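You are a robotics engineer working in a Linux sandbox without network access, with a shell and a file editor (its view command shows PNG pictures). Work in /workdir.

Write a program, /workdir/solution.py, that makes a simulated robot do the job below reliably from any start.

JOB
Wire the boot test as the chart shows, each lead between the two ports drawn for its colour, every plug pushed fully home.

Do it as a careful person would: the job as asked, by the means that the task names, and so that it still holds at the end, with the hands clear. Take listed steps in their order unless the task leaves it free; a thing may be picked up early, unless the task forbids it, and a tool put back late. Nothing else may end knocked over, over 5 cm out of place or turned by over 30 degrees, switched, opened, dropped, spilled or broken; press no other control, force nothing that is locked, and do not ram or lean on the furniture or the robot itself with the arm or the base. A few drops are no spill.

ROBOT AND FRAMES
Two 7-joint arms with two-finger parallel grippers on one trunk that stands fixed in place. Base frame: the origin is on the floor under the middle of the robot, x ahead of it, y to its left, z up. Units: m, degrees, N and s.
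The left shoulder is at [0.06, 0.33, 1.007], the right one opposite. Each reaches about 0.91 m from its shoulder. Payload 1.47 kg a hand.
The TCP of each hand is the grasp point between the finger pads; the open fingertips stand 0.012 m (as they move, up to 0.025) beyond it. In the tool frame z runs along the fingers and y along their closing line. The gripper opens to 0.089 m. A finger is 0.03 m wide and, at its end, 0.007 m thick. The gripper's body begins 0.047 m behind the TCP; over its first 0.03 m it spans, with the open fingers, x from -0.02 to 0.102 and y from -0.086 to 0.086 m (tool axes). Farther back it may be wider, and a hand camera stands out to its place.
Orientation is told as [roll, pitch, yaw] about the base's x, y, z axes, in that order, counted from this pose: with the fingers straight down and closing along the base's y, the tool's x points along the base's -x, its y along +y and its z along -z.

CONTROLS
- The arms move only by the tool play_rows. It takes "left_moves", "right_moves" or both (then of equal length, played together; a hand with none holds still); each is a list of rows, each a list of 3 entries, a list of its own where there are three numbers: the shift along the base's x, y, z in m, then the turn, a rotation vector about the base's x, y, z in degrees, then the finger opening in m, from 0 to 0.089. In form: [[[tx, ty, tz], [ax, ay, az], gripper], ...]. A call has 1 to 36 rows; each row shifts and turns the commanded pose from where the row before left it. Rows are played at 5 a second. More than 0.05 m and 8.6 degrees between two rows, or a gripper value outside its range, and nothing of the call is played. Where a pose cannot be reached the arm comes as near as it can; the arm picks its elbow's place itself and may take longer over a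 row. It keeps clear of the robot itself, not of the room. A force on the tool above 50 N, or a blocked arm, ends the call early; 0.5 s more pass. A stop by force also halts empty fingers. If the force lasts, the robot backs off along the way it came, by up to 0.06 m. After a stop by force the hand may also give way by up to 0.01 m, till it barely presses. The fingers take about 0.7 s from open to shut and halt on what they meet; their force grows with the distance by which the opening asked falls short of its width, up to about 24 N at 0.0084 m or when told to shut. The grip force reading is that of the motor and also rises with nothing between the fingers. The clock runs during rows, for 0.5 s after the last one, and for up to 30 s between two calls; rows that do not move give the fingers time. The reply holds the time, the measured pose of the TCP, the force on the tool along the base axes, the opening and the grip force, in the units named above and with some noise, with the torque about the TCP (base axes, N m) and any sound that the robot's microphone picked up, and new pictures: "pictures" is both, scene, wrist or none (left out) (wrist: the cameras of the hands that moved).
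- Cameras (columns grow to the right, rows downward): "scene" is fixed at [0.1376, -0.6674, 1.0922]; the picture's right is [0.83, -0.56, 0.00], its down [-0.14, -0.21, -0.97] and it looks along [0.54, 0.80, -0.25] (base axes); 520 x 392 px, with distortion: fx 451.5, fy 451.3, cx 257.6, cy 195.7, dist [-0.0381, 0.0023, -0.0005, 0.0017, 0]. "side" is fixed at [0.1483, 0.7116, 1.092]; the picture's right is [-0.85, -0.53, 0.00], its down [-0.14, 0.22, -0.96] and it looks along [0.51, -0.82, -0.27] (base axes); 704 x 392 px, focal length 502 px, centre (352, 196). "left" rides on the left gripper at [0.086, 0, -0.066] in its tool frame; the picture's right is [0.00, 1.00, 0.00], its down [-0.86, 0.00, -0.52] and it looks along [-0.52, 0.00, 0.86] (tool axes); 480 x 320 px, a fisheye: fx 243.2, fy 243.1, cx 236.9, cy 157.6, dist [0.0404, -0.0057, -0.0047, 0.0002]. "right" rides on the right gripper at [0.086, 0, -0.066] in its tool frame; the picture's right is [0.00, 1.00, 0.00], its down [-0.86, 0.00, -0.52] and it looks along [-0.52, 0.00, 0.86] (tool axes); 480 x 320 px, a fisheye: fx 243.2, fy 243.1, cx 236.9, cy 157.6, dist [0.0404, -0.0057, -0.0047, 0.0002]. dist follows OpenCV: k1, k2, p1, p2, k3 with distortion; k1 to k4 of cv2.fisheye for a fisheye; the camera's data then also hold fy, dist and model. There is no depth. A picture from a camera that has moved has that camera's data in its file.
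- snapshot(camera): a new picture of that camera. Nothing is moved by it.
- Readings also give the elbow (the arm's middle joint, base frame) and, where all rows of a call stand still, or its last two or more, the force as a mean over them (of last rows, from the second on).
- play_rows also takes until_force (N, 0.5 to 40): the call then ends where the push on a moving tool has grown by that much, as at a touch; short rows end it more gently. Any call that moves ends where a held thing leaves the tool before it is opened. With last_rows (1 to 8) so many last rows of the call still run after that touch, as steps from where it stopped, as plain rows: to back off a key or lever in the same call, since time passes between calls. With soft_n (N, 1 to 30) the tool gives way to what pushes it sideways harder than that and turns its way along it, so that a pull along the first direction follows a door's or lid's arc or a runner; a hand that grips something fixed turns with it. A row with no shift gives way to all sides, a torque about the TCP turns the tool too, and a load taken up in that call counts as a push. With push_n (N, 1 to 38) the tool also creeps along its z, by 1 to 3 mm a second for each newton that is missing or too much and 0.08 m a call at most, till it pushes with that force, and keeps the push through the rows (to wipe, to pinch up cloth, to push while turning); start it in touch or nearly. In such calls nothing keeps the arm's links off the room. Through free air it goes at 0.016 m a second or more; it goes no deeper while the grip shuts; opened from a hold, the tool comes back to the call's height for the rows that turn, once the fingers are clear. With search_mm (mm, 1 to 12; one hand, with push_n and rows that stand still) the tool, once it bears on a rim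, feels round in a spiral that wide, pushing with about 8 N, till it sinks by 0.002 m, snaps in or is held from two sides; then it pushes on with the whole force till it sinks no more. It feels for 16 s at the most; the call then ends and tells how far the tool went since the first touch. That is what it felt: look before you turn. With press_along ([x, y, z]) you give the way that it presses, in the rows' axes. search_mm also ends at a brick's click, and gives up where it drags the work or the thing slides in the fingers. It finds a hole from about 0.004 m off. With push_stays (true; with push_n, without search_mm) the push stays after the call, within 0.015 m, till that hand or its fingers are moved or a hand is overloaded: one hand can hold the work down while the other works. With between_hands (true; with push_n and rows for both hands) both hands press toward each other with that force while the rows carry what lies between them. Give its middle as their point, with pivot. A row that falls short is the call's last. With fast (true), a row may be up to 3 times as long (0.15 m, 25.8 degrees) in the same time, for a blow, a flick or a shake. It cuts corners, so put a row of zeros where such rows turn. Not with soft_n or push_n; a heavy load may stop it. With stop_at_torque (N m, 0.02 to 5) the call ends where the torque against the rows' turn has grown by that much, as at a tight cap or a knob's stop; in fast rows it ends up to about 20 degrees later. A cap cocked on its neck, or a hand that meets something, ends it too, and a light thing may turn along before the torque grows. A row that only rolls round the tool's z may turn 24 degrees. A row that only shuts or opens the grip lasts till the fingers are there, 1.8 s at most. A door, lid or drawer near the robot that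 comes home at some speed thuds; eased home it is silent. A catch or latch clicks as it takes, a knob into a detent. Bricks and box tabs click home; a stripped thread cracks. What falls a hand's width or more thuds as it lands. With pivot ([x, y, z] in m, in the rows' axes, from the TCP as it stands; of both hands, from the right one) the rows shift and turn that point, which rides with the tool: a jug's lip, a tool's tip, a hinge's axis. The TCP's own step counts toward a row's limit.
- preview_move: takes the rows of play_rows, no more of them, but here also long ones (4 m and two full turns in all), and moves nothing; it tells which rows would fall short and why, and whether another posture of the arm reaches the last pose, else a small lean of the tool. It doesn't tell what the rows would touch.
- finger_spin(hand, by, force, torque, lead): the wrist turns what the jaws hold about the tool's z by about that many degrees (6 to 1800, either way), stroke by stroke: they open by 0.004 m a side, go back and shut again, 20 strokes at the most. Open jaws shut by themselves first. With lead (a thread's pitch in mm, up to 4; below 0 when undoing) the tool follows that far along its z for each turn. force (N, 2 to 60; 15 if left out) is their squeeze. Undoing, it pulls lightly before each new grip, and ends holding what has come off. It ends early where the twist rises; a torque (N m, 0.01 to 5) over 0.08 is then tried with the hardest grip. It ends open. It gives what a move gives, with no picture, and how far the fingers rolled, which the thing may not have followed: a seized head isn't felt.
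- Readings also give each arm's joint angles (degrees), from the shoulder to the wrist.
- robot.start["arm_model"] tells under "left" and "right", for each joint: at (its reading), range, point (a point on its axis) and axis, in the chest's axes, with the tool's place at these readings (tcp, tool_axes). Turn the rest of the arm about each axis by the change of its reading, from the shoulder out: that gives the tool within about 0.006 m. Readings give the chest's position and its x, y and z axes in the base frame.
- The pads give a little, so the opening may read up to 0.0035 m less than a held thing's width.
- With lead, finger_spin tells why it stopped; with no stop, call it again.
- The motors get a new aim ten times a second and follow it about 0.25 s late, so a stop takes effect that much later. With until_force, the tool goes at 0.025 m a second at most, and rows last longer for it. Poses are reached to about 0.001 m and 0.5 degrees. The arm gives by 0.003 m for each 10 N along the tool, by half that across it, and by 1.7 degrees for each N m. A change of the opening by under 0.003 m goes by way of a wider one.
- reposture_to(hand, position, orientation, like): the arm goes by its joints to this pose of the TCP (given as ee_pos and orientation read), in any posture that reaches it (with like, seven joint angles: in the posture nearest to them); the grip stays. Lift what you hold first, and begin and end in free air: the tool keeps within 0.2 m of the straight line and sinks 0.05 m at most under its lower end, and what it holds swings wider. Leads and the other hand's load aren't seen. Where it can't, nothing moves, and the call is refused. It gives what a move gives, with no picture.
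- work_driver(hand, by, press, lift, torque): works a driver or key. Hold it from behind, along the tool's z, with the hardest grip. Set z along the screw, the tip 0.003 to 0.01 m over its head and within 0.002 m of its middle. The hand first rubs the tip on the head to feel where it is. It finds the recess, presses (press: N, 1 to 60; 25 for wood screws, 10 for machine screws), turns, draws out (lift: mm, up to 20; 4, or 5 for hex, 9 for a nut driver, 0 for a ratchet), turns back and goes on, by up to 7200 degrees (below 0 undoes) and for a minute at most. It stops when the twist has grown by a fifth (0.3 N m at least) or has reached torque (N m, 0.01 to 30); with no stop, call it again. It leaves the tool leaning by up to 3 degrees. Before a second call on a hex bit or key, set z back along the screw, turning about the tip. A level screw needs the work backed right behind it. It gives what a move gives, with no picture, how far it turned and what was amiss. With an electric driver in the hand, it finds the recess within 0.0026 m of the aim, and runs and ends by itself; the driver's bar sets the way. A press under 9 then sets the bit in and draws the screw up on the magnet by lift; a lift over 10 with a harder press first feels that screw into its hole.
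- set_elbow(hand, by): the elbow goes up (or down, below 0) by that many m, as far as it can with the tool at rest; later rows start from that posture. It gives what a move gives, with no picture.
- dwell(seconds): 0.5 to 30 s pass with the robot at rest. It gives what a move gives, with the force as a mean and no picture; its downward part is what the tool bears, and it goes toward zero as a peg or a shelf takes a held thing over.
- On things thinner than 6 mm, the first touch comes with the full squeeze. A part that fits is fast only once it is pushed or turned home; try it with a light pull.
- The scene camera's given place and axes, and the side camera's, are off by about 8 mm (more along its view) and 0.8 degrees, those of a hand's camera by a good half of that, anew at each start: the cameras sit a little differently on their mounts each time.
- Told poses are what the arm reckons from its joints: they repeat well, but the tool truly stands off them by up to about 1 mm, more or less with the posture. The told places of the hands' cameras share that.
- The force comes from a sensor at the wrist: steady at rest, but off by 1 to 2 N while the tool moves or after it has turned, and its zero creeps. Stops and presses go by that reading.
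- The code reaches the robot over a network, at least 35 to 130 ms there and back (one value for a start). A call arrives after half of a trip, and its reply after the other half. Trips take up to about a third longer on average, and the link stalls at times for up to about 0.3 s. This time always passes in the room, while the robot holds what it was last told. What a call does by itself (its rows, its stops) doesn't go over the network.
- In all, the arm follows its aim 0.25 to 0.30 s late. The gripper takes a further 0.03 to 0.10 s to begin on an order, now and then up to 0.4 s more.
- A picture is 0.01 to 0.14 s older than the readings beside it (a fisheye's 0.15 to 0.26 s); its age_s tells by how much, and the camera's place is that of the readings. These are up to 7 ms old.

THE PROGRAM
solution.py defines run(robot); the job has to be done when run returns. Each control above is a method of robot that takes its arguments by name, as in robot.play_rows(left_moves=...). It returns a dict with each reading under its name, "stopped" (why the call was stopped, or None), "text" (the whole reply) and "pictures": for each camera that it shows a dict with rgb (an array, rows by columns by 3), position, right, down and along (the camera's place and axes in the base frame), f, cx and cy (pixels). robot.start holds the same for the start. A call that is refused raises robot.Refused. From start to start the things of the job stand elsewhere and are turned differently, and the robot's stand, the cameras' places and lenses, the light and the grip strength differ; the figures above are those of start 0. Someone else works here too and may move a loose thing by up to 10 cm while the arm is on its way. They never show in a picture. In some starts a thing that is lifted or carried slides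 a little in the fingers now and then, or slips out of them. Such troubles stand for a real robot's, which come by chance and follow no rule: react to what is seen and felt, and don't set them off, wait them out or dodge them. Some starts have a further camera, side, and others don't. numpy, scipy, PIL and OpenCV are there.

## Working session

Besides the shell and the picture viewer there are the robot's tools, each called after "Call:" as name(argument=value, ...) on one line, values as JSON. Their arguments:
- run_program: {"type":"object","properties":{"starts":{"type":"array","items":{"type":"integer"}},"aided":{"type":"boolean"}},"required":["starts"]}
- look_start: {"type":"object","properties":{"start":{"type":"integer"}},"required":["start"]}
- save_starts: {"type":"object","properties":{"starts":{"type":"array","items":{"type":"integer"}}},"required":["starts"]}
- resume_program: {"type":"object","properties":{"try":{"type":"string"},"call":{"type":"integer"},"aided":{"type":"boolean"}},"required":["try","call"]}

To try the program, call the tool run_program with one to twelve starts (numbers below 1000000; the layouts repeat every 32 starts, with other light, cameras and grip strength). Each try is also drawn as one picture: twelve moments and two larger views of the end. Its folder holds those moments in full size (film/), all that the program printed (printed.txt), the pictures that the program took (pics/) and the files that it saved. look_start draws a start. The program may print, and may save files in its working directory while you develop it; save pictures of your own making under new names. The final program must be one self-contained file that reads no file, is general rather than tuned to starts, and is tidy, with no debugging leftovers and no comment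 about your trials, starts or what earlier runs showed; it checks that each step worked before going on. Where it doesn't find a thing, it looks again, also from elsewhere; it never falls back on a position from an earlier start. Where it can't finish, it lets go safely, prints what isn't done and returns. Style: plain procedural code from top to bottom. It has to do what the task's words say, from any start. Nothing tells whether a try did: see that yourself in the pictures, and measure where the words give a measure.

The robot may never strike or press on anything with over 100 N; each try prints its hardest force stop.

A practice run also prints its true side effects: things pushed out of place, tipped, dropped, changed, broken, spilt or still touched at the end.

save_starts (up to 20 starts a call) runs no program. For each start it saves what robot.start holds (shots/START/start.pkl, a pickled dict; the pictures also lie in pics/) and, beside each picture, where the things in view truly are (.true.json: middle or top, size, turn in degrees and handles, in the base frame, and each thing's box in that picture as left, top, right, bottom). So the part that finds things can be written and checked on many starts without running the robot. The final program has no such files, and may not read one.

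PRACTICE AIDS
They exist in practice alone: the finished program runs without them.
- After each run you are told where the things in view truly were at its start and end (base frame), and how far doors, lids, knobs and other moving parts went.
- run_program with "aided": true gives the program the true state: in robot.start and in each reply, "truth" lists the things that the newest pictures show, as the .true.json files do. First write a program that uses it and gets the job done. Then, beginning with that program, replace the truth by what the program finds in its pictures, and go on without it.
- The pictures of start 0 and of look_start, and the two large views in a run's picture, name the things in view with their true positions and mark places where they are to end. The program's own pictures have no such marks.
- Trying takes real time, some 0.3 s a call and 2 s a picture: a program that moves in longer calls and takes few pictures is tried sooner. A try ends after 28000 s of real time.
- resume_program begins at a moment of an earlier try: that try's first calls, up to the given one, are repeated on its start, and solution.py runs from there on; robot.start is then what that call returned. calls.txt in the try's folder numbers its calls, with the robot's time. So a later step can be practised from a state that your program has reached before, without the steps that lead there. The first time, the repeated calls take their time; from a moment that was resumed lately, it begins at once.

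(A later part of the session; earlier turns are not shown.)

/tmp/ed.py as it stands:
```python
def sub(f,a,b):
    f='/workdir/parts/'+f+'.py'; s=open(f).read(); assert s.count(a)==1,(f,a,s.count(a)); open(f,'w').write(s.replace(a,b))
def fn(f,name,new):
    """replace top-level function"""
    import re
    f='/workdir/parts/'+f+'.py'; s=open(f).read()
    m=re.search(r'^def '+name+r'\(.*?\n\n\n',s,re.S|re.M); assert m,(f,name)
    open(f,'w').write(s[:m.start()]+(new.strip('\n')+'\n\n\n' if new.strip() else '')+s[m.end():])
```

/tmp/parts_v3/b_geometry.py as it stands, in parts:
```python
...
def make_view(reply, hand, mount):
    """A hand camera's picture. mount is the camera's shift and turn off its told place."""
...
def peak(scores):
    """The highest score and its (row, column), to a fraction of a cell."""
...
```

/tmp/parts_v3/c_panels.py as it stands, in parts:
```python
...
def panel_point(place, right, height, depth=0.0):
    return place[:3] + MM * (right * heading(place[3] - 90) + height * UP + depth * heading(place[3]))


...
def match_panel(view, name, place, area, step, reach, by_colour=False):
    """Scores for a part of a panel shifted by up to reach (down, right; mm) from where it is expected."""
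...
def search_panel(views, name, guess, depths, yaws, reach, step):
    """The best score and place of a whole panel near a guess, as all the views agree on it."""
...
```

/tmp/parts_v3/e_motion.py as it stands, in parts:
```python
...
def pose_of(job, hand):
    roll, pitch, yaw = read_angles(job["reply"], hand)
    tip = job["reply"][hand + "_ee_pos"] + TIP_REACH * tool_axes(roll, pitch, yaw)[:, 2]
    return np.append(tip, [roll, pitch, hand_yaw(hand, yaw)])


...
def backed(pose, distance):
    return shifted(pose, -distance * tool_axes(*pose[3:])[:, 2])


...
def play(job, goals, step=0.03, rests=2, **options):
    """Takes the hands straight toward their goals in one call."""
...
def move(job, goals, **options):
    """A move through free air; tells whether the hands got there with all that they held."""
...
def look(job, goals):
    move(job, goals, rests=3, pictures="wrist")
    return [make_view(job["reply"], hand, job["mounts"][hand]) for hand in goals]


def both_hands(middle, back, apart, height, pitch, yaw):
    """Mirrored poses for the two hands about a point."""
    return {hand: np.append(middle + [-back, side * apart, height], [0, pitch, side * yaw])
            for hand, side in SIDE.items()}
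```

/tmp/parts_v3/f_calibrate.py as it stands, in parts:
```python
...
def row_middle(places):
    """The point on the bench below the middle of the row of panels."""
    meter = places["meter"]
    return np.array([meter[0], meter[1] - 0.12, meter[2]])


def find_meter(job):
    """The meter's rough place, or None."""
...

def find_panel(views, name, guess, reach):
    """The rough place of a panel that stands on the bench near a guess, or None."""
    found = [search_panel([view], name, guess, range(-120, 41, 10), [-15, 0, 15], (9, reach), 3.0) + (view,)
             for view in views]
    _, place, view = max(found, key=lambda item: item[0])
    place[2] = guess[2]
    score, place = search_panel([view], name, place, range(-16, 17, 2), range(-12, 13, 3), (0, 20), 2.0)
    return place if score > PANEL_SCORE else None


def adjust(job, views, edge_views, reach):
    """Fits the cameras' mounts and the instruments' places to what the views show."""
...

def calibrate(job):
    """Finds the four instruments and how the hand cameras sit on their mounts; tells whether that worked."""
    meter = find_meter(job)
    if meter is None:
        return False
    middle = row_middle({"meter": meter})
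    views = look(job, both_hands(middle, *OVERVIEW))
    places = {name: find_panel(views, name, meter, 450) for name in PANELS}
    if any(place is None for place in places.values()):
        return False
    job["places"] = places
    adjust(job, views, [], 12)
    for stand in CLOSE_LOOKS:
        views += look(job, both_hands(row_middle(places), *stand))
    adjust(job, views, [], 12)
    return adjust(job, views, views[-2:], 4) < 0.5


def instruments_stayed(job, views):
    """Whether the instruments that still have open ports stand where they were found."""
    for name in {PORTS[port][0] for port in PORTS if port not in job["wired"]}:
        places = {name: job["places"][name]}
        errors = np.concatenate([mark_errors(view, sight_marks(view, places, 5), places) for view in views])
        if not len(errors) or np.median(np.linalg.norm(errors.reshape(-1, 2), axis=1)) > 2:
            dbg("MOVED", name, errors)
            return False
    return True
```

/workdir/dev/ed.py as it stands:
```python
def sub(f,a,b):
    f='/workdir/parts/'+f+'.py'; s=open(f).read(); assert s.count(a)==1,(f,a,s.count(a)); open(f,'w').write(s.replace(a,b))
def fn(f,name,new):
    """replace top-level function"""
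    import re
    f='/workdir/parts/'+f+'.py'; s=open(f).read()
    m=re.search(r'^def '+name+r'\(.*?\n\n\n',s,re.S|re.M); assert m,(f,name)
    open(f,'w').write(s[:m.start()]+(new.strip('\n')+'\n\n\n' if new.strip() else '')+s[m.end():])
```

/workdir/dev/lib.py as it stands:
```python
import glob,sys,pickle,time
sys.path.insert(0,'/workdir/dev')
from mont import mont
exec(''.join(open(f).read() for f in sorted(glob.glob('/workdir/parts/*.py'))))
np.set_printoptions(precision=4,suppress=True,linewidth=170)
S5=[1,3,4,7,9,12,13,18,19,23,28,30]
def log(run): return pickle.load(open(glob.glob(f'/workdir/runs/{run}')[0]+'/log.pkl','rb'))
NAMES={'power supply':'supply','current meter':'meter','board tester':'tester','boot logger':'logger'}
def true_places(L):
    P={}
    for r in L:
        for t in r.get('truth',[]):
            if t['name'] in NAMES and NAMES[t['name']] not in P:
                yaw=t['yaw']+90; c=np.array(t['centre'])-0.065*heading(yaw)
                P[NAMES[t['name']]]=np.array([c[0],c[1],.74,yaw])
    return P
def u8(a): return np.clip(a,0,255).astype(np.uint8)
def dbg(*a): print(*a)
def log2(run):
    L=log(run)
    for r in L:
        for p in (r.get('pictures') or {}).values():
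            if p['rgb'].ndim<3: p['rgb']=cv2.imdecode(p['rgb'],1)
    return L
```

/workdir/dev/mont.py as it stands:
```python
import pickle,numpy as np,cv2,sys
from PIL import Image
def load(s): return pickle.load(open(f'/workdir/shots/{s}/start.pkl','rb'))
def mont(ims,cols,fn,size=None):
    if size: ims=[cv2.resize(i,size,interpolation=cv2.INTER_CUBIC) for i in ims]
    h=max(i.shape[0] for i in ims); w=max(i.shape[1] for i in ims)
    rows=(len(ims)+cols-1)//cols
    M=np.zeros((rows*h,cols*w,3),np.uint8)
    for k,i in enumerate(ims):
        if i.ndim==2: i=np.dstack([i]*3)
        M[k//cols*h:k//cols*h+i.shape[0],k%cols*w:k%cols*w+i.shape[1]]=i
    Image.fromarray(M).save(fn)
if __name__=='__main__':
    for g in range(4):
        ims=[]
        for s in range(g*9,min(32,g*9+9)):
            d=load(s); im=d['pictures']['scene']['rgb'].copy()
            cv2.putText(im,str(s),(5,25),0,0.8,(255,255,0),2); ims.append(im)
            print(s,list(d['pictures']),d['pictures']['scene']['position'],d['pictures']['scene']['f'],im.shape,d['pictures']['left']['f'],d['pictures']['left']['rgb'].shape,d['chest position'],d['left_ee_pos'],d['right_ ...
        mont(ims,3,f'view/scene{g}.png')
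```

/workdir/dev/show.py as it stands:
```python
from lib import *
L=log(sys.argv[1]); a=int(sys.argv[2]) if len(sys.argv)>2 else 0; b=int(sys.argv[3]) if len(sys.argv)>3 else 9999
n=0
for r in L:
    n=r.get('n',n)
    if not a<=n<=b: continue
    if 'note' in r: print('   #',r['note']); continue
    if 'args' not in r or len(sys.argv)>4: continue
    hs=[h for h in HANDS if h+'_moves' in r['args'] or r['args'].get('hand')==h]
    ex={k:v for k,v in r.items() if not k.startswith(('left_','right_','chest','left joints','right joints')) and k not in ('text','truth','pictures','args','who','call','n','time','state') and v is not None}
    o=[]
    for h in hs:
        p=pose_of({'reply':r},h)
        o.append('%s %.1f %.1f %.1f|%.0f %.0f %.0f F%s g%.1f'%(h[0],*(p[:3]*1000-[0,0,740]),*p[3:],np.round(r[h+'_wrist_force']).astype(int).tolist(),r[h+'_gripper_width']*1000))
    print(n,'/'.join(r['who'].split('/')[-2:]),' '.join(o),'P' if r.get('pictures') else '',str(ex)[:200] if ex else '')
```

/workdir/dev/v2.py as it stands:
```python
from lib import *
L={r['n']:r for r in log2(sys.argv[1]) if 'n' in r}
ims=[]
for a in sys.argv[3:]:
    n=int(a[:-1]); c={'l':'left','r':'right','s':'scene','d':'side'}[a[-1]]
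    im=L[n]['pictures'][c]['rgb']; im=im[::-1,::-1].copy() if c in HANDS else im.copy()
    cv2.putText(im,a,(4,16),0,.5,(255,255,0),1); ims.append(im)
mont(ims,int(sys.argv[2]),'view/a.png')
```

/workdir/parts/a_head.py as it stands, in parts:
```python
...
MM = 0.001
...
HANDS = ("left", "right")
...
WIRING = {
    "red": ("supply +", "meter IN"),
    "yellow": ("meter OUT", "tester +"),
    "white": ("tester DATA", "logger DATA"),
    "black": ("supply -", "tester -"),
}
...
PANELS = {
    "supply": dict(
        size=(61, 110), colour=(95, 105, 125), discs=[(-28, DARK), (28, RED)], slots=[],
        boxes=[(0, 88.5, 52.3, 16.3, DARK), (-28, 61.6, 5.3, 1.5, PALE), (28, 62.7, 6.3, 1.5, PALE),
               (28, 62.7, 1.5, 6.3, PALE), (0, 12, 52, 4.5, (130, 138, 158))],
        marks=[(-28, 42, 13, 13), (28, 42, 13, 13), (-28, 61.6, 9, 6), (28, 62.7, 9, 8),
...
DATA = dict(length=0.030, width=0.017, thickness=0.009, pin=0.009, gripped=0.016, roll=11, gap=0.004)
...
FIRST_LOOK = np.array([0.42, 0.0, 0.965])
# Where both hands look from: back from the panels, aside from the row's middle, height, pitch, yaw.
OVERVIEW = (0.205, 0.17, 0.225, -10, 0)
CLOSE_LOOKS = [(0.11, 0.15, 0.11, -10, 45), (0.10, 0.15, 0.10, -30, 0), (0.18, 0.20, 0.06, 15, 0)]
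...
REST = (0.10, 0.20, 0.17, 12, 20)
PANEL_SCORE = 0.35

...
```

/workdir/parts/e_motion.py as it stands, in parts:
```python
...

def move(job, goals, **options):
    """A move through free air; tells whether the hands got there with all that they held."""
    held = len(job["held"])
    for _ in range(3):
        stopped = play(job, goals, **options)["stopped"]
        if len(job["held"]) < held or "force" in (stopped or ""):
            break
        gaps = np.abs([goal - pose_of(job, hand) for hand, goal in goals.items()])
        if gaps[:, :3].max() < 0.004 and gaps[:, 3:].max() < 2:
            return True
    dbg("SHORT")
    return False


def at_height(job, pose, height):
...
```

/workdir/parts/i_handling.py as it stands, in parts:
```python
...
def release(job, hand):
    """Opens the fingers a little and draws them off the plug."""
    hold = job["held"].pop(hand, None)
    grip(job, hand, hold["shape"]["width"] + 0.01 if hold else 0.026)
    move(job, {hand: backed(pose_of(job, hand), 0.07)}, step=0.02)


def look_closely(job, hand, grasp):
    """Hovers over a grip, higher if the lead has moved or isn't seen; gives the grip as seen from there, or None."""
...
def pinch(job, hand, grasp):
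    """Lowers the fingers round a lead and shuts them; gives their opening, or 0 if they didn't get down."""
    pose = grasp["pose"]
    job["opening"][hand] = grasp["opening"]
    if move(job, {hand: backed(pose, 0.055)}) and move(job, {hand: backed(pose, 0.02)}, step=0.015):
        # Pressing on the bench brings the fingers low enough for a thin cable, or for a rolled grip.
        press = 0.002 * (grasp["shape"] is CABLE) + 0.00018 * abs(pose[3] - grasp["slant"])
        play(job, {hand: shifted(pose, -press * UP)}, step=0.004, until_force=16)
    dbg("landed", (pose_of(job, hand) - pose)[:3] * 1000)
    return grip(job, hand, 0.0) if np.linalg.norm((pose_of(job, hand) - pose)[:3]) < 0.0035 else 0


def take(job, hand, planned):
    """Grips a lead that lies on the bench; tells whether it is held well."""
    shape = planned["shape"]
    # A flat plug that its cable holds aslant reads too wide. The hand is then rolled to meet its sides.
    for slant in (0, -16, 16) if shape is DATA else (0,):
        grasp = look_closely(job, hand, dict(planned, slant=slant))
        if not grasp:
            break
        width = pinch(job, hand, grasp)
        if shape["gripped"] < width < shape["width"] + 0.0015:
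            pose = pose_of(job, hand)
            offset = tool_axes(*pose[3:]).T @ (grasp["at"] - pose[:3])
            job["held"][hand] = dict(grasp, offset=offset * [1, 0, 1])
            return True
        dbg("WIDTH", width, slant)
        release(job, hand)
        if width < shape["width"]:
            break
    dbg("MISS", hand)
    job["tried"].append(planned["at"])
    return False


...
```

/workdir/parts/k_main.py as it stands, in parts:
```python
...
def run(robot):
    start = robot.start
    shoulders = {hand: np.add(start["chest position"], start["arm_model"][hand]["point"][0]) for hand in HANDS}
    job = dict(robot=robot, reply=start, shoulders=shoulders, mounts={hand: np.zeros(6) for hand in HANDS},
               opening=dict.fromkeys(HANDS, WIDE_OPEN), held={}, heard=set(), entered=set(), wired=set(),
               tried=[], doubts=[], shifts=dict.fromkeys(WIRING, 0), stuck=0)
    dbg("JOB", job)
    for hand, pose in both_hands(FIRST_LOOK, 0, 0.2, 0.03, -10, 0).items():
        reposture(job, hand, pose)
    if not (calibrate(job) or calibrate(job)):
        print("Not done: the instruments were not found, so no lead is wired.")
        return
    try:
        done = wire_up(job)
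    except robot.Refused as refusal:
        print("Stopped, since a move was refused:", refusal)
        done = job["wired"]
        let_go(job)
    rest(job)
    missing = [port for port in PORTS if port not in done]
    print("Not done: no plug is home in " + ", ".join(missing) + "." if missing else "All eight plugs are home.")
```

View /workdir/view/a.png

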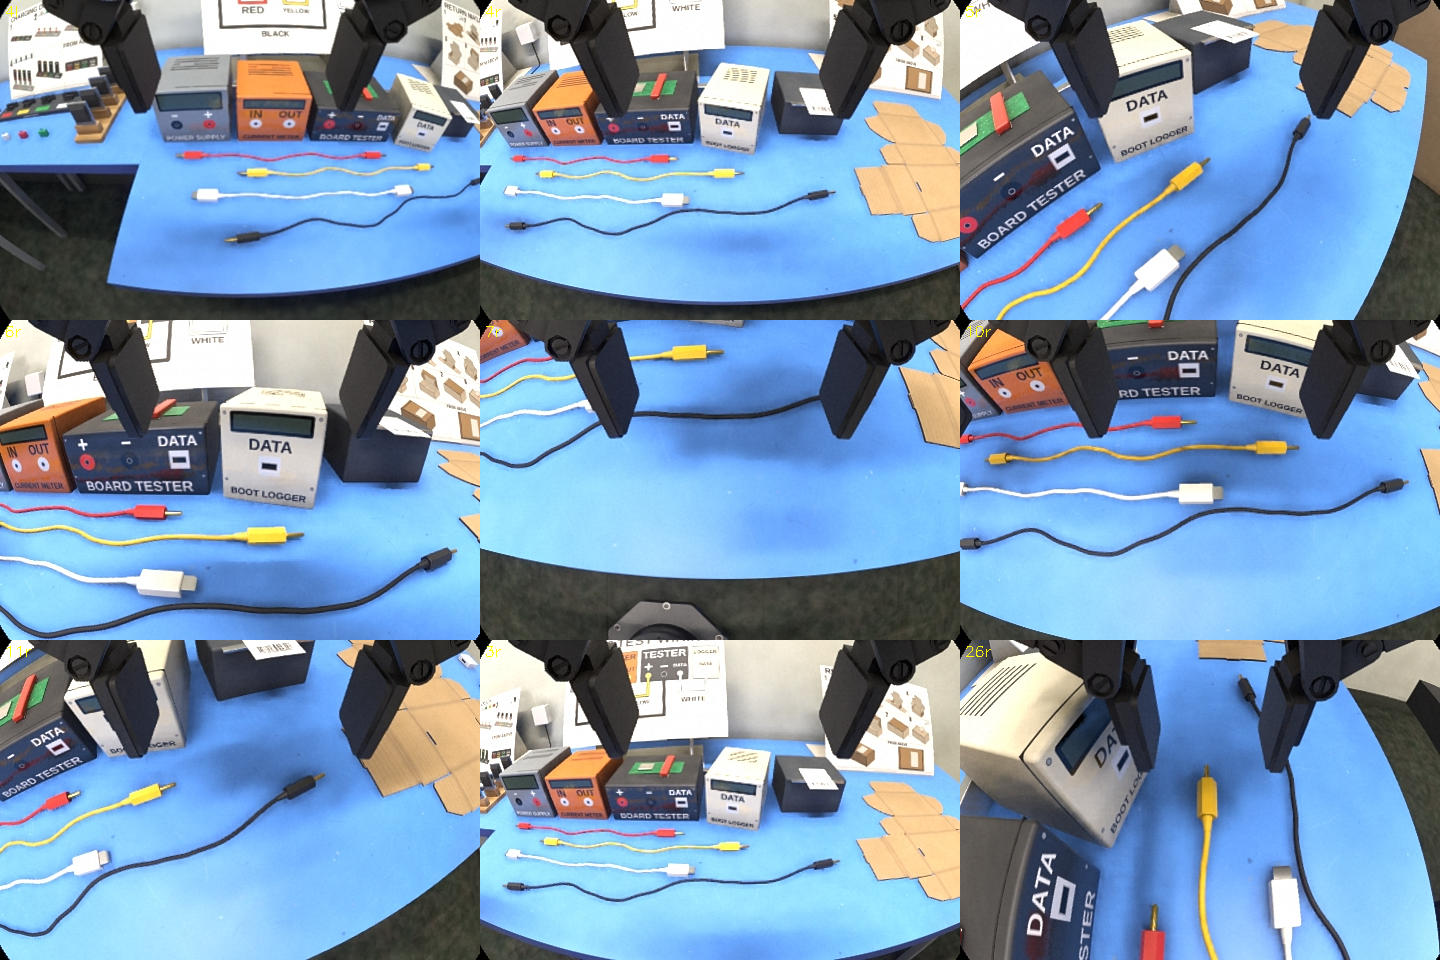

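```bash
cd /workdir/dev; cat > f1.py <<'E'
# f1.py RUNGLOB : per-view panel candidates vs truth
from lib import *
import os
from multiprocessing import Pool
def one(d):
    L=[r for r in log2(os.path.basename(d)) if 'n' in r]; T=true_places(L)
    rs=[r for r in L if r.get('pictures') and 'calibrate' in r.get('who','') and 'survey' not in r['who']]
    i=[k for k,r in enumerate(rs) if 'find_meter' not in r['who']][0]
    m={h:np.zeros(6) for h in HANDS}
    views=[make_view(rs[i],h,m[h]) for h in HANDS]
    meter=T['meter'].copy(); out=[]
    for name in PANELS:
        if name not in T: continue
        for v in views:
            s,p=search_panel([v],name,meter,range(-120,41,10),[-15,0,15],(9,450),3.0)
            p[2]=meter[2]
            s2,p2=search_panel([v],name,p,range(-16,17,2),range(-12,13,3),(0,20),2.0)
            out.append('%s%s %.2f %.2f %s'%(name[0],v['hand'][0],s,s2,'ok' if np.linalg.norm((p2-T[name])[:2])<0.02 else 'XX'))
    return d[-11:]+' '+' | '.join(out)
if __name__=='__main__':
    cv2.setNumThreads(1)
    with Pool(4) as P:
        for o in P.imap(one,sorted(glob.glob('/workdir/runs/'+sys.argv[1]))): print(o)
E
nproc; time python f1.py '01[67]*'
```

```text
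2
016_start65 sl 0.87 0.89 ok | sr 0.91 0.90 ok | ml 0.86 0.85 ok | mr 0.85 0.86 ok | tl 0.82 0.84 ok | tr 0.82 0.81 ok | ll 0.89 0.89 ok | lr 0.86 0.87 ok
016_start66 sl 0.80 0.83 ok | sr 0.85 0.91 ok | ml 0.84 0.81 ok | mr 0.86 0.85 ok | tl 0.75 0.75 ok | tr 0.73 0.75 ok | ll 0.91 0.89 ok | lr 0.89 0.91 ok
016_start67 sl 0.91 0.90 ok | sr 0.92 0.92 ok | ml 0.85 0.87 ok | mr 0.84 0.85 ok | tl 0.87 0.86 ok | tr 0.83 0.82 ok | ll 0.82 0.91 ok | lr 0.82 0.91 ok
016_start68 sl 0.85 0.86 ok | sr 0.82 0.88 ok | ml 0.84 0.83 ok | mr 0.86 0.84 ok | tl 0.81 0.77 ok | tr 0.76 0.74 ok | ll 0.88 0.87 ok | lr 0.83 0.82 ok
016_start69 sl 0.83 0.83 ok | sr 0.88 0.89 ok | ml 0.84 0.85 ok | mr 0.84 0.86 ok | tl 0.82 0.82 ok | tr 0.79 0.82 ok | ll 0.87 0.91 ok | lr 0.85 0.88 ok
016_start70 sl 0.89 0.88 ok | sr 0.89 0.86 XX | ml 0.82 0.85 ok | mr 0.81 0.80 ok | tl 0.82 0.81 ok | tr 0.79 0.75 ok | ll 0.90 0.89 ok | lr 0.86 0.86 ok
016_start71 sl 0.85 0.81 ok | sr 0.91 0.91 ok | ml 0.80 0.80 ok | mr 0.83 0.86 ok | tl 0.79 0.76 ok | tr 0.78 0.83 ok | ll 0.89 0.87 ok | lr 0.87 0.88 ok
016_start72 sl 0.88 0.81 ok | sr 0.90 0.89 ok | ml 0.80 0.79 ok | mr 0.84 0.84 ok | tl 0.72 0.78 ok | tr 0.78 0.83 ok | ll 0.80 0.88 ok | lr 0.83 0.88 ok
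016_start73 sl 0.84 0.82 ok | sr 0.90 0.88 ok | ml 0.83 0.84 ok | mr 0.84 0.84 ok | tl 0.80 0.77 ok | tr 0.77 0.77 ok | ll 0.85 0.86 ok | lr 0.85 0.87 ok
016_start74 sl 0.89 0.89 ok | sr 0.92 0.90 ok | ml 0.85 0.87 ok | mr 0.88 0.87 ok | tl 0.81 0.87 ok | tr 0.82 0.81 ok | ll 0.90 0.91 ok | lr 0.86 0.90 ok
016_start75 sl 0.85 0.84 ok | sr 0.91 0.90 ok | ml 0.84 0.79 ok | mr 0.86 0.86 ok | tl 0.77 0.79 ok | tr 0.83 0.82 ok | ll 0.86 0.87 ok | lr 0.89 0.90 ok
016_start76 sl 0.90 0.91 ok | sr 0.93 0.88 XX | ml 0.81 0.83 ok | mr 0.81 0.81 XX | tl 0.77 0.77 ok | tr 0.81 0.80 ok | ll 0.86 0.86 ok | lr 0.88 0.88 ok
017_start71 sl 0.83 0.80 ok | sr 0.91 0.90 ok | ml 0.81 0.81 ok | mr 0.84 0.86 ok | tl 0.77 0.76 ok | tr 0.78 0.82 ok | ll 0.89 0.86 ok | lr 0.86 0.88 ok
017_start77 sl 0.91 0.89 ok | sr 0.92 0.91 ok | ml 0.81 0.83 ok | mr 0.83 0.83 ok | tl 0.85 0.85 ok | tr 0.78 0.85 ok | ll 0.76 0.91 ok | lr 0.77 0.90 ok
017_start78 sl 0.89 0.87 ok | sr 0.91 0.91 ok | ml 0.85 0.83 ok | mr 0.82 0.85 ok | tl 0.78 0.75 ok | tr 0.75 0.75 ok | ll 0.90 0.91 ok | lr 0.90 0.88 ok
017_start79 sl 0.79 0.76 ok | sr 0.92 0.92 ok | ml 0.83 0.77 ok | mr 0.84 0.86 ok | tl 0.80 0.75 ok | tr 0.74 0.76 ok | ll 0.79 0.86 ok | lr 0.84 0.88 ok
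017_start80 sl 0.91 0.86 ok | sr 0.92 0.87 ok | ml 0.82 0.80 ok | mr 0.84 0.80 ok | tl 0.78 0.77 ok | tr 0.76 0.74 ok | ll 0.86 0.84 XX | lr 0.86 0.87 ok
017_start81 sl 0.84 0.84 ok | sr 0.90 0.89 ok | ml 0.84 0.86 ok | mr 0.84 0.83 ok | tl 0.81 0.83 ok | tr 0.78 0.78 ok | ll 0.88 0.88 ok | lr 0.90 0.89 ok
017_start82 sl 0.82 0.69 ok | sr 0.90 0.89 ok | ml 0.78 0.63 ok | mr 0.83 0.84 ok | tl 0.73 0.63 ok | tr 0.84 0.84 ok | ll 0.79 0.81 XX | lr 0.88 0.88 ok
017_start83 sl 0.90 0.90 ok | sr 0.92 0.88 XX | ml 0.82 0.84 ok | mr 0.86 0.78 ok | tl 0.85 0.85 ok | tr 0.80 0.80 ok | ll 0.89 0.90 ok | lr 0.87 0.85 ok
017_start84 sl 0.86 0.88 ok | sr 0.92 0.90 ok | ml 0.82 0.86 ok | mr 0.85 0.84 ok | tl 0.76 0.83 ok | tr 0.81 0.83 ok | ll 0.79 0.90 ok | lr 0.88 0.89 ok
017_start85 sl 0.86 0.87 ok | sr 0.87 0.90 ok | ml 0.86 0.86 ok | mr 0.86 0.84 ok | tl 0.82 0.82 ok | tr 0.75 0.80 ok | ll 0.90 0.91 ok | lr 0.86 0.88 ok
017_start86 sl 0.85 0.85 ok | sr 0.90 0.91 ok | ml 0.81 0.83 ok | mr 0.83 0.85 ok | tl 0.82 0.85 ok | tr 0.75 0.81 ok | ll 0.74 0.75 XX | lr 0.70 0.71 XX
017_start87 sl 0.82 0.83 ok | sr 0.88 0.91 ok | ml 0.78 0.79 ok | mr 0.82 0.83 ok | tl 0.84 0.79 ok | tr 0.81 0.82 ok | ll 0.90 0.90 ok | lr 0.86 0.88 ok
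real	1m45.469s
user	3m25.857s
sys	0m1.184s
```

```bash
cd /workdir/dev; python - <<'E'
from lib import *
import collections,re
print(true_places(log('014_start22'))['logger'])
C=collections.Counter()
for run in ('017_start86','017_start81','016_start71'):
  for r in log(run):
    if r.get('stopped'): C[re.sub(r'\d+|left|right','',r['stopped'])]+=1
for k,v in C.items(): print(v,k)
E
python - <<'E'
from ed import *
sub('a_head','OVERVIEW = (0.205, 0.17, 0.225, -10, 0)','OVERVIEWS = [(0.205, 0.17, 0.225, -10, 0), (0.18, 0.125, 0.17, -20, 0), (0.19, 0.22, 0.19, -15, 0)]')
sub('f_calibrate','''    found = [search_panel([view], name, guess, range(-120, 41, 10), [-15, 0, 15], (9, reach), 3.0) + (view,)
             for view in views]''','''    found = [search_panel([view], name, guess, range(-160, 101, 10), [-18, -9, 0, 9, 18], (9, 450), 3.0) + (view,)
             for view in views]''')
sub('f_calibrate','def find_panel(views, name, guess, reach):','def find_panel(views, name, guess):')
s=open('/workdir/parts/f_calibrate.py').read()
i=s.index('def calibrate(job)'); j=s.index('def instruments_stayed')
s=s[:i]+s[j:]+'''def calibrate(job):
    """Finds the four instruments and how the hand cameras sit on their mounts; tells whether that worked."""
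    for overview in OVERVIEWS:
        meter = find_meter(job)
        if meter is None:
            break
        views = look(job, both_hands(row_middle({"meter": meter}), *overview))
        places = {name: find_panel(views, name, meter) for name in PANELS}
        if any(place is None for place in places.values()):
            continue
        job["places"] = places
        adjust(job, views, [], 12)
        for stand in CLOSE_LOOKS:
            views += look(job, both_hands(row_middle(places), *stand))
        adjust(job, views, [], 12)
        if adjust(job, views, views[-2:], 4) < 0.5 and instruments_stayed(job, views):
            return True
    return False


'''
open('/workdir/parts/f_calibrate.py','w').write(s)
sub('k_main','if not (calibrate(job) or calibrate(job)):','if not calibrate(job):')
sub('i_handling','''    shape = planned["shape"]
    # A flat plug that its cable holds aslant reads too wide. The hand is then rolled to meet its sides.
    for slant in (0, -16, 16) if shape is DATA else (0,):
        grasp = look_closely(job, hand, dict(planned, slant=slant))
''','''    shape, slants = planned["shape"], [0]
    while slants:
        grasp = look_closely(job, hand, dict(planned, slant=slants.pop(0)))
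''')
sub('i_handling','''        dbg("WIDTH", width, slant)
        release(job, hand)
        if width < shape["width"]:
            break
''','''        dbg("WIDTH", width, grasp["slant"])
        release(job, hand)
        if shape is DATA and width > shape["width"] and not grasp["slant"]:
            # A flat plug that its cable holds aslant reads too wide, so the hand is rolled to meet its sides.
            slants = [-16, 16] if grasp["port"] == WIRING[grasp["colour"]][0] else [16, -16]
''')
E
sed -i 's/range(-120,41,10),\[-15,0,15\]/range(-160,101,10),[-18,-9,0,9,18]/' f1.py; time python f1.py '017_start[78][26789]'
```

```text
[  0.6332  -0.1812   0.74   -15.    ]
2 stopped in row  ( hand): the force on the tool passed its limit at  N (the readings are from after the stop); the commanded pose is now the measured one
23 stopped in row  ( hand): the force on the tool changed by as much as was asked; the commanded pose now lies on the row's line, as far along as the tool got
2 stopped in row  ( hand): the held thing  the tool; the commanded pose is now the measured one
017_start77 sl 0.91 0.89 ok | sr 0.92 0.91 ok | ml 0.81 0.83 ok | mr 0.83 0.83 ok | tl 0.85 0.85 ok | tr 0.78 0.85 ok | ll 0.89 0.91 ok | lr 0.90 0.90 ok
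017_start78 sl 0.89 0.87 ok | sr 0.91 0.91 ok | ml 0.85 0.83 ok | mr 0.82 0.85 ok | tl 0.78 0.75 ok | tr 0.75 0.75 ok | ll 0.84 0.90 ok | lr 0.87 0.89 ok
017_start79 sl 0.79 0.76 ok | sr 0.92 0.92 ok | ml 0.83 0.77 ok | mr 0.84 0.86 ok | tl 0.80 0.75 ok | tr 0.74 0.76 ok | ll 0.84 0.86 ok | lr 0.85 0.87 ok
017_start82 sl 0.82 0.69 ok | sr 0.90 0.89 ok | ml 0.78 0.63 ok | mr 0.83 0.84 ok | tl 0.73 0.63 ok | tr 0.84 0.84 ok | ll 0.79 0.81 XX | lr 0.88 0.88 ok
017_start86 sl 0.85 0.85 ok | sr 0.90 0.91 ok | ml 0.81 0.83 ok | mr 0.83 0.85 ok | tl 0.82 0.85 ok | tr 0.75 0.81 ok | ll 0.87 0.92 ok | lr 0.85 0.90 ok
017_start87 sl 0.82 0.83 ok | sr 0.88 0.91 ok | ml 0.78 0.79 ok | mr 0.82 0.83 ok | tl 0.84 0.79 ok | tr 0.81 0.82 ok | ll 0.90 0.90 ok | lr 0.86 0.88 ok
real	0m45.319s
user	1m27.349s
sys	0m0.603s
```

```bash
cd /workdir/dev; python - <<'E'
from ed import *
fn('e_motion','move','''def move(job, goals, **options):
    """A move through free air; tells whether the hands got there with all that they held."""
    held = len(job["held"])
    for _ in range(3):
        reply = play(job, goals, **options)
        force = max(np.linalg.norm(reply[hand + "_wrist_force"]) for hand in goals)
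        if len(job["held"]) < held or force > 12 or "force" in (reply["stopped"] or ""):
            break
        gaps = np.abs([goal - pose_of(job, hand) for hand, goal in goals.items()])
        if gaps[:, :3].max() < 0.004 and gaps[:, 3:].max() < 2:
            return True
    dbg("SHORT")
    return False
''')
sub('i_handling','''    if move(job, {hand: backed(pose, 0.055)}) and move(job, {hand: backed(pose, 0.02)}, step=0.015):''','''    if move(job, {hand: backed(pose, 0.055)}) and move(job, {hand: backed(pose, 0.02)}, step=0.005, until_force=10):''')
E
cat > f2.py <<'E'
# f2.py RUNGLOB : offline calibrate
import lib,os
from lib import *
from multiprocessing import Pool
def one(d):
    L=[r for r in log2(os.path.basename(d)) if 'n' in r]; T=true_places(L)
    rs=[r for r in L if r.get('pictures') and 'calibrate' in r.get('who','') and 'survey' not in r['who']]
    job=dict(mounts={h:np.zeros(6) for h in HANDS},wired=set())
    def look(job,goals):
        r=rs.pop(0); return [make_view(r,h,job['mounts'][h]) for h in goals]
    lib.look=look; t=time.time()
    try: ok=lib.calibrate(job)
    except IndexError: ok='RETRY'
    e=np.array([(job['places'][n]-T[n])*[1000,1000,1000,1] for n in T])
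    return '%s %s %s %.0fs'%(d[-11:],ok,np.abs(e).max(0).round(1),time.time()-t)
if __name__=='__main__':
    cv2.setNumThreads(1)
    with Pool(2) as P:
        for o in P.imap(one,sorted(glob.glob('/workdir/runs/'+sys.argv[1]))): print(o)
E
time OMP_NUM_THREADS=1 python f2.py '01[467]*'
```

```text
014_start22 True [1.6 0.5 0.6 0.3] 19s
014_start23 True [0.5 0.7 0.6 0.4] 20s
014_start24 True [0.9 0.6 0.6 0.6] 18s
014_start25 True [0.9 0.6 0.4 0.6] 18s
014_start26 True [0.7 0.5 1.3 0.1] 16s
014_start27 True [1.3 1.6 0.4 0.2] 15s
014_start28 True [0.5 0.3 0.4 0.2] 17s
014_start29 True [0.8 1.5 0.8 0.7] 20s
014_start30 True [0.6 1.1 0.5 0.3] 19s
014_start31 True [0.9 0.7 0.1 0.4] 20s
016_start65 True [0.3 0.3 0.5 0.3] 17s
016_start66 True [0.3 1.1 0.5 0.6] 18s
016_start67 True [0.9 0.8 0.1 0.3] 17s
016_start68 True [0.5 0.4 0.3 0.4] 17s
016_start69 True [0.8 0.8 0.9 0.2] 17s
016_start70 True [0.7 1.1 0.9 0.4] 17smultiprocessing.pool.RemoteTraceback: 
"""
Traceback (most recent call last):
  File "/workdir/dev/f2.py", line 14, in one
    e=np.array([(job['places'][n]-T[n])*[1000,1000,1000,1] for n in T])
                 ~~~^^^^^^^^^^
KeyError: 'places'
"""

The above exception was the direct cause of the following exception:

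Traceback (most recent call last):
  File "/workdir/dev/f2.py", line 19, in <module>
    for o in P.imap(one,sorted(glob.glob('/workdir/runs/'+sys.argv[1]))): print(o)
             ~~~~~~^^^^^^^^^^^^^^^^^^^^^^^^^^^^^^^^^^^^^^^^^^^^^^^^^^^^^
KeyError: 'places'

real	2m32.239s
user	4m55.631s
sys	0m2.740s
```

```bash
cd /workdir; python dev/show.py 017_start71 1 12 | cut -c1-200; python dev/v2.py 017_start71 4 3l 3r 4l 4r 5l 5r 6l 6r; cd dev; python - <<'E'
from lib import *
L=[r for r in log2('017_start71') if 'n' in r]
for r in L[3:9]:
    if not r.get('pictures'): continue
    views=[make_view(r,h,np.zeros(6)) for h in HANDS]
    guess = np.append(FIRST_LOOK + [0.23, 0, -0.22], 0)
    print(r['n'],search_panel(views, "meter", guess, range(-200, 201, 10), [0], (100, 500), 3.0))
E
```

```text
1 reposture l 419.9 200.3 255.2|0 -10 0 F[0, 0, 0] g88.8  
2 reposture r 419.7 -199.3 254.8|0 -10 -0 F[0, 0, 0] g88.8  
3 look/move l 420.2 169.3 224.8|-0 -25 0 F[0, 0, 0] g88.8 r 420.1 -170.7 225.2|-0 -25 -0 F[-1, 0, 0] g88.8 P 
4 look/move l 340.5 289.9 225.2|0 -25 -0 F[0, 0, 0] g88.8 r 340.1 -50.1 225.3|-0 -25 -0 F[-1, 0, 0] g88.8 P 
5 look/move l 339.0 50.3 224.8|0 -25 0 F[0, 0, 0] g88.8 r 339.9 -289.9 225.5|0 -25 0 F[-1, 0, 0] g88.8 P 
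6 look/move l 480.2 169.5 225.7|0 -25 -0 F[0, 0, 0] g88.8 r 480.8 -170.5 224.2|0 -25 0 F[-1, 0, 0] g88.8 P 
7 look/move l 419.8 170.4 224.7|0 -25 0 F[0, 0, 0] g88.8 r 419.6 -169.8 225.0|-0 -25 0 F[-1, 0, -1] g88.8 P 
8 look/move l 494.4 9.8 225.8|-0 -10 0 F[0, 0, 0] g88.8 r 495.0 -330.5 226.5|0 -10 -0 F[0, 0, 0] g88.8 P 
9 look/move l 587.4 -8.9 107.5|0 -10 45 F[-1, 0, 0] g88.8 r 586.6 -309.0 107.0|-0 -10 -45 F[0, 0, -1] g88.8 P 
10 look/move l 597.2 -9.8 97.8|0 -30 0 F[0, 0, 0] g88.8 r 596.8 -309.7 98.0|0 -30 0 F[-1, 1, -1] g88.8 P 
11 look/move l 517.0 40.2 57.4|-0 15 0 F[0, 0, 0] g88.8 r 516.6 -359.7 57.9|0 15 0 F[0, 0, 0] g88.8 P 
12 raise_hands/move l 516.5 40.4 110.7|-0 15 0 F[0, 0, 0] g88.8 r 516.8 -359.5 110.4|0 15 0 F[0, 0, 0] g88.8  
3 (np.float32(0.34497106), array([ 0.7   , -0.0396,  0.7409,  0.    ]))
4 (np.float32(0.2611533), array([0.59  , 0.4845, 0.6724, 0.    ]))
5 (np.float32(0.32385555), array([ 0.7   , -0.0419,  0.7301,  0.    ]))
6 (np.float32(0.27328944), array([0.85  , 0.0394, 0.6522, 0.    ]))
7 (np.float32(0.35645074), array([ 0.7   , -0.0399,  0.7408,  0.    ]))
8 (np.float32(0.34681016), array([ 0.7   , -0.0416,  0.7299,  0.    ]))
```

View /workdir/view/a.png

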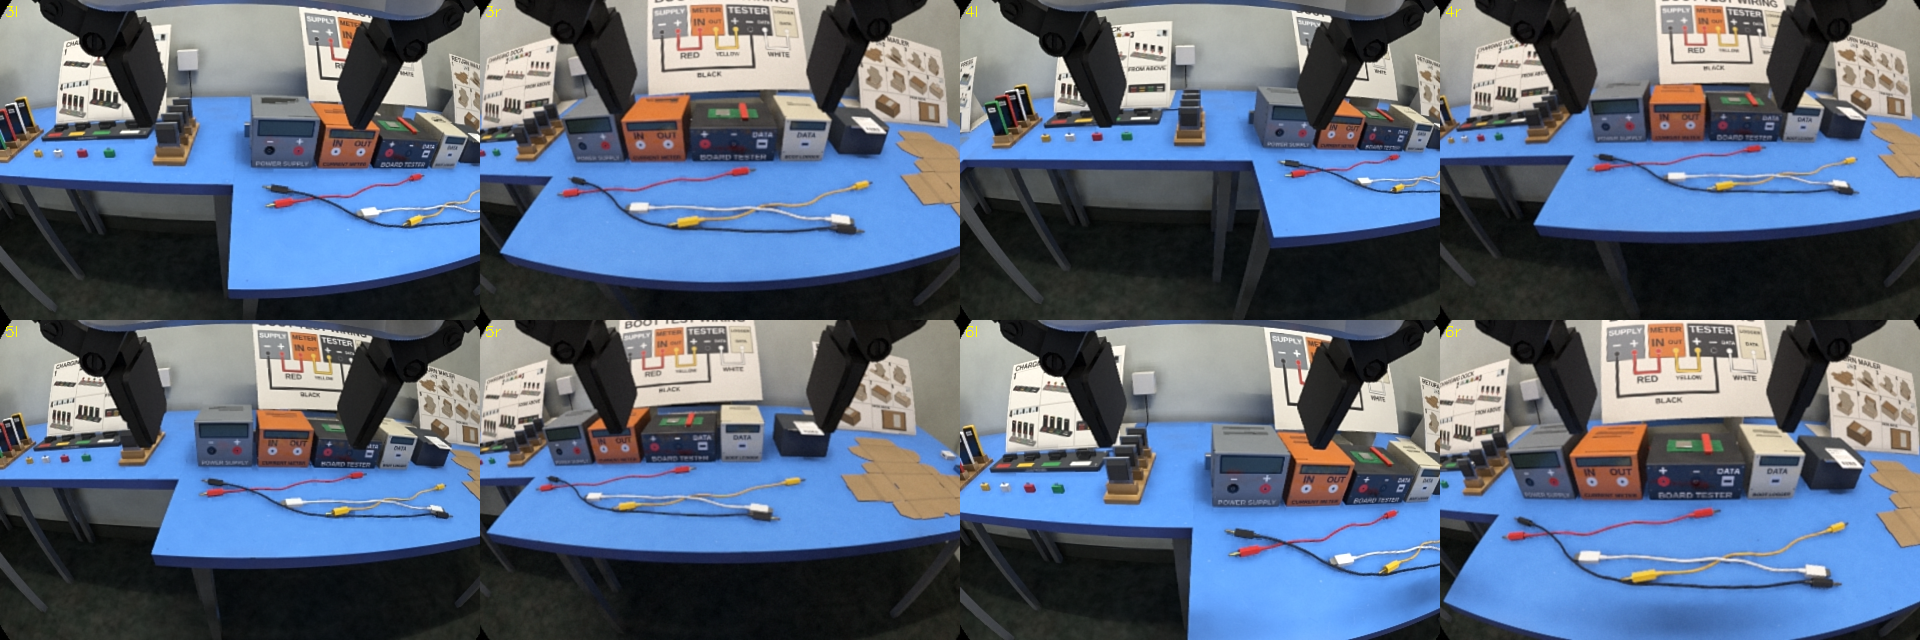

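```bash
cd /workdir/dev; python - <<'E'
from ed import *
fn('c_panels','search_panel','''def agree(maps):
    """The mean of several cameras' scores, each free to shift a little, since the cameras sit a little off."""
    if len(maps) == 1:
        return maps[0]
    penalty = -0.01 * np.sum((np.indices((9, 9)) - 4) ** 2, 0)
    return np.mean([ndimage.grey_dilation(scores, structure=penalty) for scores in maps], 0)


def search_panel(views, name, guess, depths, yaws, reach, step):
    """The best score and place of a whole panel near a guess, as all the views agree on it."""
    half, height = PANELS[name]["size"]
    area = (0, height / 2, half - 2, height / 2 - 3)
    found = []
    for depth, yaw in itertools.product(depths, yaws):
        place = np.append(panel_point(guess, 0, 0, depth), guess[3] + yaw)
        scores = agree([match_panel(view, name, place, area, step, reach, True) for view in views])
        score, cell = peak(scores)
        down, right = step * (cell - np.array(scores.shape) // 2)
        found.append((score, np.append(panel_point(place, right, -down), place[3])))
    return max(found, key=lambda item: item[0])
''')
E
cat > f3.py <<'E'
import lib,os
from lib import *
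from multiprocessing import Pool
def one(d):
    L=[r for r in log(os.path.basename(d)) if 'n' in r]; T=true_places(L)
    r=[r for r in L if r.get('pictures') and 'calibrate' in r.get('who','')][0]
    for p in r['pictures'].values(): p['rgb']=cv2.imdecode(p['rgb'],1)
    views=[make_view(r,h,np.zeros(6)) for h in HANDS]
    guess = np.append(FIRST_LOOK + [0.23, 0, -0.22], 0)
    s,p=search_panel(views, "meter", guess, range(-200, 201, 10), [0], (100, 500), 3.0)
    f=max(search_panel(views,"meter",guess,[d],[0],(100,500),3.0)[0] for d in range(-200,201,10) if abs(guess[0]+d*MM-p[0])>0.06)
    return '%s %.2f %s false %.2f'%(d[-11:],s,((p-T['meter'])[:3]*1000).round().astype(int).tolist(),f)
if __name__=='__main__':
    cv2.setNumThreads(1)
    with Pool(2) as P: print(' | '.join(P.imap(one,sorted(glob.glob('/workdir/runs/'+sys.argv[1])))))
E
time OMP_NUM_THREADS=1 python f3.py '01[3467]*'
```

```text
013_start12 0.81 [10, -7, -7] false 0.43 | 013_start13 0.79 [10, 4, -10] false 0.33 | 013_start14 0.82 [10, -1, -3] false 0.39 | 013_start15 0.84 [10, -1, -7] false 0.41 | 013_start16 0.74 [0, -1, -2] false 0.34 | 013_start17 0.85 [0, -2, -1] false 0.31 | 013_start18 0.82 [0, 3, 1] false 0.40 | 013_start19 0.77 [-10, -12, 8] false 0.41 | 013_start20 0.80 [10, 2, 1] false 0.46 | 013_start21 0.84 [10, -3, -7] false 0.33 | 014_start22 0.83 [-10, 1, -1] false 0.41 | 014_start23 0.80 [10, -2, -11] false 0.38 | 014_start24 0.81 [10, -3, -5] false 0.38 | 014_start25 0.79 [0, -13, 2] false 0.47 | 014_start26 0.84 [-10, -5, 8] false 0.40 | 014_start27 0.85 [0, 0, 2] false 0.37 | 014_start28 0.79 [-10, -3, 5] false 0.32 | 014_start29 0.81 [0, 0, -4] false 0.31 | 014_start30 0.82 [0, 0, -4] false 0.37 | 014_start31 0.79 [0, -3, -2] false 0.34 | 016_start65 0.80 [0, 3, -2] false 0.34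 | 016_start66 0.85 [0, -1, -7] false 0.41 | 016_start67 0.84 [0, 0, 1] false 0.43 | 016_start68 0.81 [0, 1, 2] false 0.37 | 016_start69 0.83 [10, -5, -7] false 0.33 | 016_start70 0.83 [10, -3, -7] false 0.39 | 016_start71 0.78 [0, -4, -5] false 0.33 | 016_start72 0.85 [10, 2, -5] false 0.34 | 016_start73 0.81 [0, -6, -4] false 0.30 | 016_start74 0.85 [10, -2, -5] false 0.38 | 016_start75 0.82 [0, -2, -4] false 0.35 | 016_start76 0.78 [0, -5, -5] false 0.40 | 017_start71 0.78 [0, -4, -5] false 0.32 | 017_start77 0.81 [0, -3, 0] false 0.40 | 017_start78 0.84 [0, 1, -4] false 0.40 | 017_start79 0.83 [0, 2, -7] false 0.36 | 017_start80 0.82 [0, -1, -7] false 0.39 | 017_start81 0.82 [0, 0, -1] false 0.31 | 017_start82 0.81 [10, -1, -10] false 0.39 | 017_start83 0.84 [10, 1, -10] false 0.36 | 017_start84 0.82 [0, -1, -2] false 0.44 | 017_start85 0.82 [10, 1, -10] false 0.32 | 017_start86 0.80 [0, -1, -2] false 0.36 | 017_start87 0.80 [10, 3, -5] false 0.37
real	1m12.538s
user	2m19.246s
sys	0m3.240s
```

```bash
cd /workdir/dev; python - <<'E'
from ed import *
sub('a_head','PANEL_SCORE = 0.35','PANEL_SCORE = 0.5')
s=open('f2.py').read()
s=s.replace("    job=dict(mounts","    rs=rs[:1]+rs[-4:]\n    job=dict(mounts")
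s=s.replace("for o in P.imap(one,sorted(glob.glob('/workdir/runs/'+sys.argv[1]))): print(o)","print(' | '.join(P.imap(one,sorted(glob.glob('/workdir/runs/'+sys.argv[1])))))")
open('f2.py','w').write(s)
E
time OMP_NUM_THREADS=1 python f2.py '01[367]*'; python - <<'E'
from lib import *
L=[r for r in log2('017_start86') if 'n' in r]+[r for r in log2('016_start71') if 'n' in r]
rs=[i for i,r in enumerate(L) if r.get('pictures') and 'find_meter' in r.get('who','') and r['n']>350]
for i in rs[:2]+rs[-1:]:
    r=L[i]; m=r['state']['mounts']
    views=[make_view(r,h,m[h]) for h in HANDS]
    guess = np.append(FIRST_LOOK + [0.23, 0, -0.22], 0)
    s,p=search_panel(views, "meter", guess, range(-200, 201, 10), [0], (100, 500), 3.0)
    print(r['n'],len(r['state']['wired']),s,p)
    views=[make_view(L[i+1],h,m[h]) for h in HANDS]
    for name in PANELS:
        print('  ',name,[np.round(np.append(*search_panel([v],name,p,range(-160,101,10),[-18,-9,0,9,18],(9,450),3.0)),2) for v in views])
E
```

```text
013_start12 True [0.3 0.3 0.2 0.4] 19s | 013_start13 True [0.5 0.9 0.3 0.3] 17s | 013_start14 True [0.4 0.4 1.1 0.3] 19s | 013_start15 True [0.3 0.6 0.9 0.5] 19s | 013_start16 True [0.7 0.5 1.  0.2] 18s | 013_start17 True [1.  1.  0.9 0.4] 20s | 013_start18 True [0.7 0.9 1.  0.3] 21s | 013_start19 True [1.  0.8 1.2 0.3] 21s | 013_start20 True [1.  0.5 0.8 0.1] 20s | 013_start21 True [1.  0.9 0.5 0.3] 20s | 016_start65 True [0.3 0.3 0.5 0.4] 18s | 016_start66 True [0.3 1.1 0.5 0.6] 19s | 016_start67 True [0.9 0.8 0.1 0.3] 19s | 016_start68 True [0.5 0.4 0.3 0.4] 19s | 016_start69 True [0.8 0.8 0.9 0.2] 18s | 016_start70 True [0.7 1.1 0.9 0.4] 17s | 016_start71 True [0.5 1.8 0.7 0.3] 18s | 016_start72 True [0.6 0.4 0.1 0.4] 18s | 016_start73 True [0.5 0.3 0.6 0.3] 21s | 016_start74 True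 [0.8 1.4 0.8 0.5] 20s | 016_start75 True [0.7 0.7 0.1 0.2] 15s | 016_start76 True [0.3 1.2 1.2 0.2] 17s | 017_start71 True [0.6 1.  0.6 0.7] 16s | 017_start77 True [1.1 0.6 0.7 0.3] 17s | 017_start78 True [0.6 0.9 1.4 0.2] 17s | 017_start79 True [0.7 1.5 1.8 0.2] 17s | 017_start80 True [0.5 0.1 0.4 0.3] 17s | 017_start81 True [0.9 1.6 0.7 0.5] 17s | 017_start82 True [0.3 0.3 0.9 0.4] 19s | 017_start83 True [1.2 0.5 0.7 0.3] 18s | 017_start84 True [1.  1.6 0.7 0.6] 19s | 017_start85 True [1.2 1.  0.2 0.5] 18s | 017_start86 True [0.7 0.4 0.4 0.3] 16s | 017_start87 True [1.2 0.8 0.9 0.3] 16s
359 5 0.6171808 [0.65   0.1113 0.739  0.    ]
   supply [array([0.78, 0.65, 0.25, 0.74, 0.  ]), array([0.82, 0.65, 0.25, 0.74, 0.  ])]
   meter [array([0.62, 0.65, 0.11, 0.74, 0.  ]), array([0.61, 0.65, 0.11, 0.74, 0.  ])]
   tester [array([ 0.28,  0.65, -0.04,  0.74,  0.  ]), array([ 0.42,  0.65, -0.04,  0.74,  0.  ])]
   logger [array([  0.9 ,   0.64,  -0.19,   0.73, -18.  ]), array([  0.84,   0.63,  -0.18,   0.75, -18.  ])]
371 5 0.61404574 [0.65   0.1113 0.739  0.    ]
   supply [array([0.77, 0.65, 0.24, 0.74, 0.  ]), array([0.8 , 0.65, 0.25, 0.74, 0.  ])]
   meter [array([0.64, 0.65, 0.11, 0.74, 0.  ]), array([0.59, 0.65, 0.11, 0.74, 0.  ])]
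   tester [array([ 0.29,  0.65, -0.04,  0.74,  0.  ]), array([ 0.33,  0.66, -0.04,  0.73,  0.  ])]
   logger [array([ 0.85,  0.62, -0.17,  0.74, -9.  ]), array([  0.86,   0.64,  -0.18,   0.74, -18.  ])]
380 5 0.59658897 [ 0.71   -0.0375  0.736   0.    ]
   supply [array([ 0.72,  0.65, -0.36,  0.74,  0.  ]), array([0.73, 0.71, 0.11, 0.73, 0.  ])]
   meter [array([ 0.6 ,  0.71, -0.04,  0.73,  0.  ]), array([ 0.57,  0.72, -0.02,  0.73,  0.  ])]
   tester [array([ 0.54,  0.7 , -0.19,  0.74,  0.  ]), array([ 0.55,  0.7 , -0.19,  0.74,  0.  ])]
   logger [array([ 0.86,  0.7 , -0.32,  0.74,  0.  ]), array([ 0.86,  0.71, -0.32,  0.73,  0.  ])]
real	5m19.091s
user	10m23.644s
sys	0m5.048s
```

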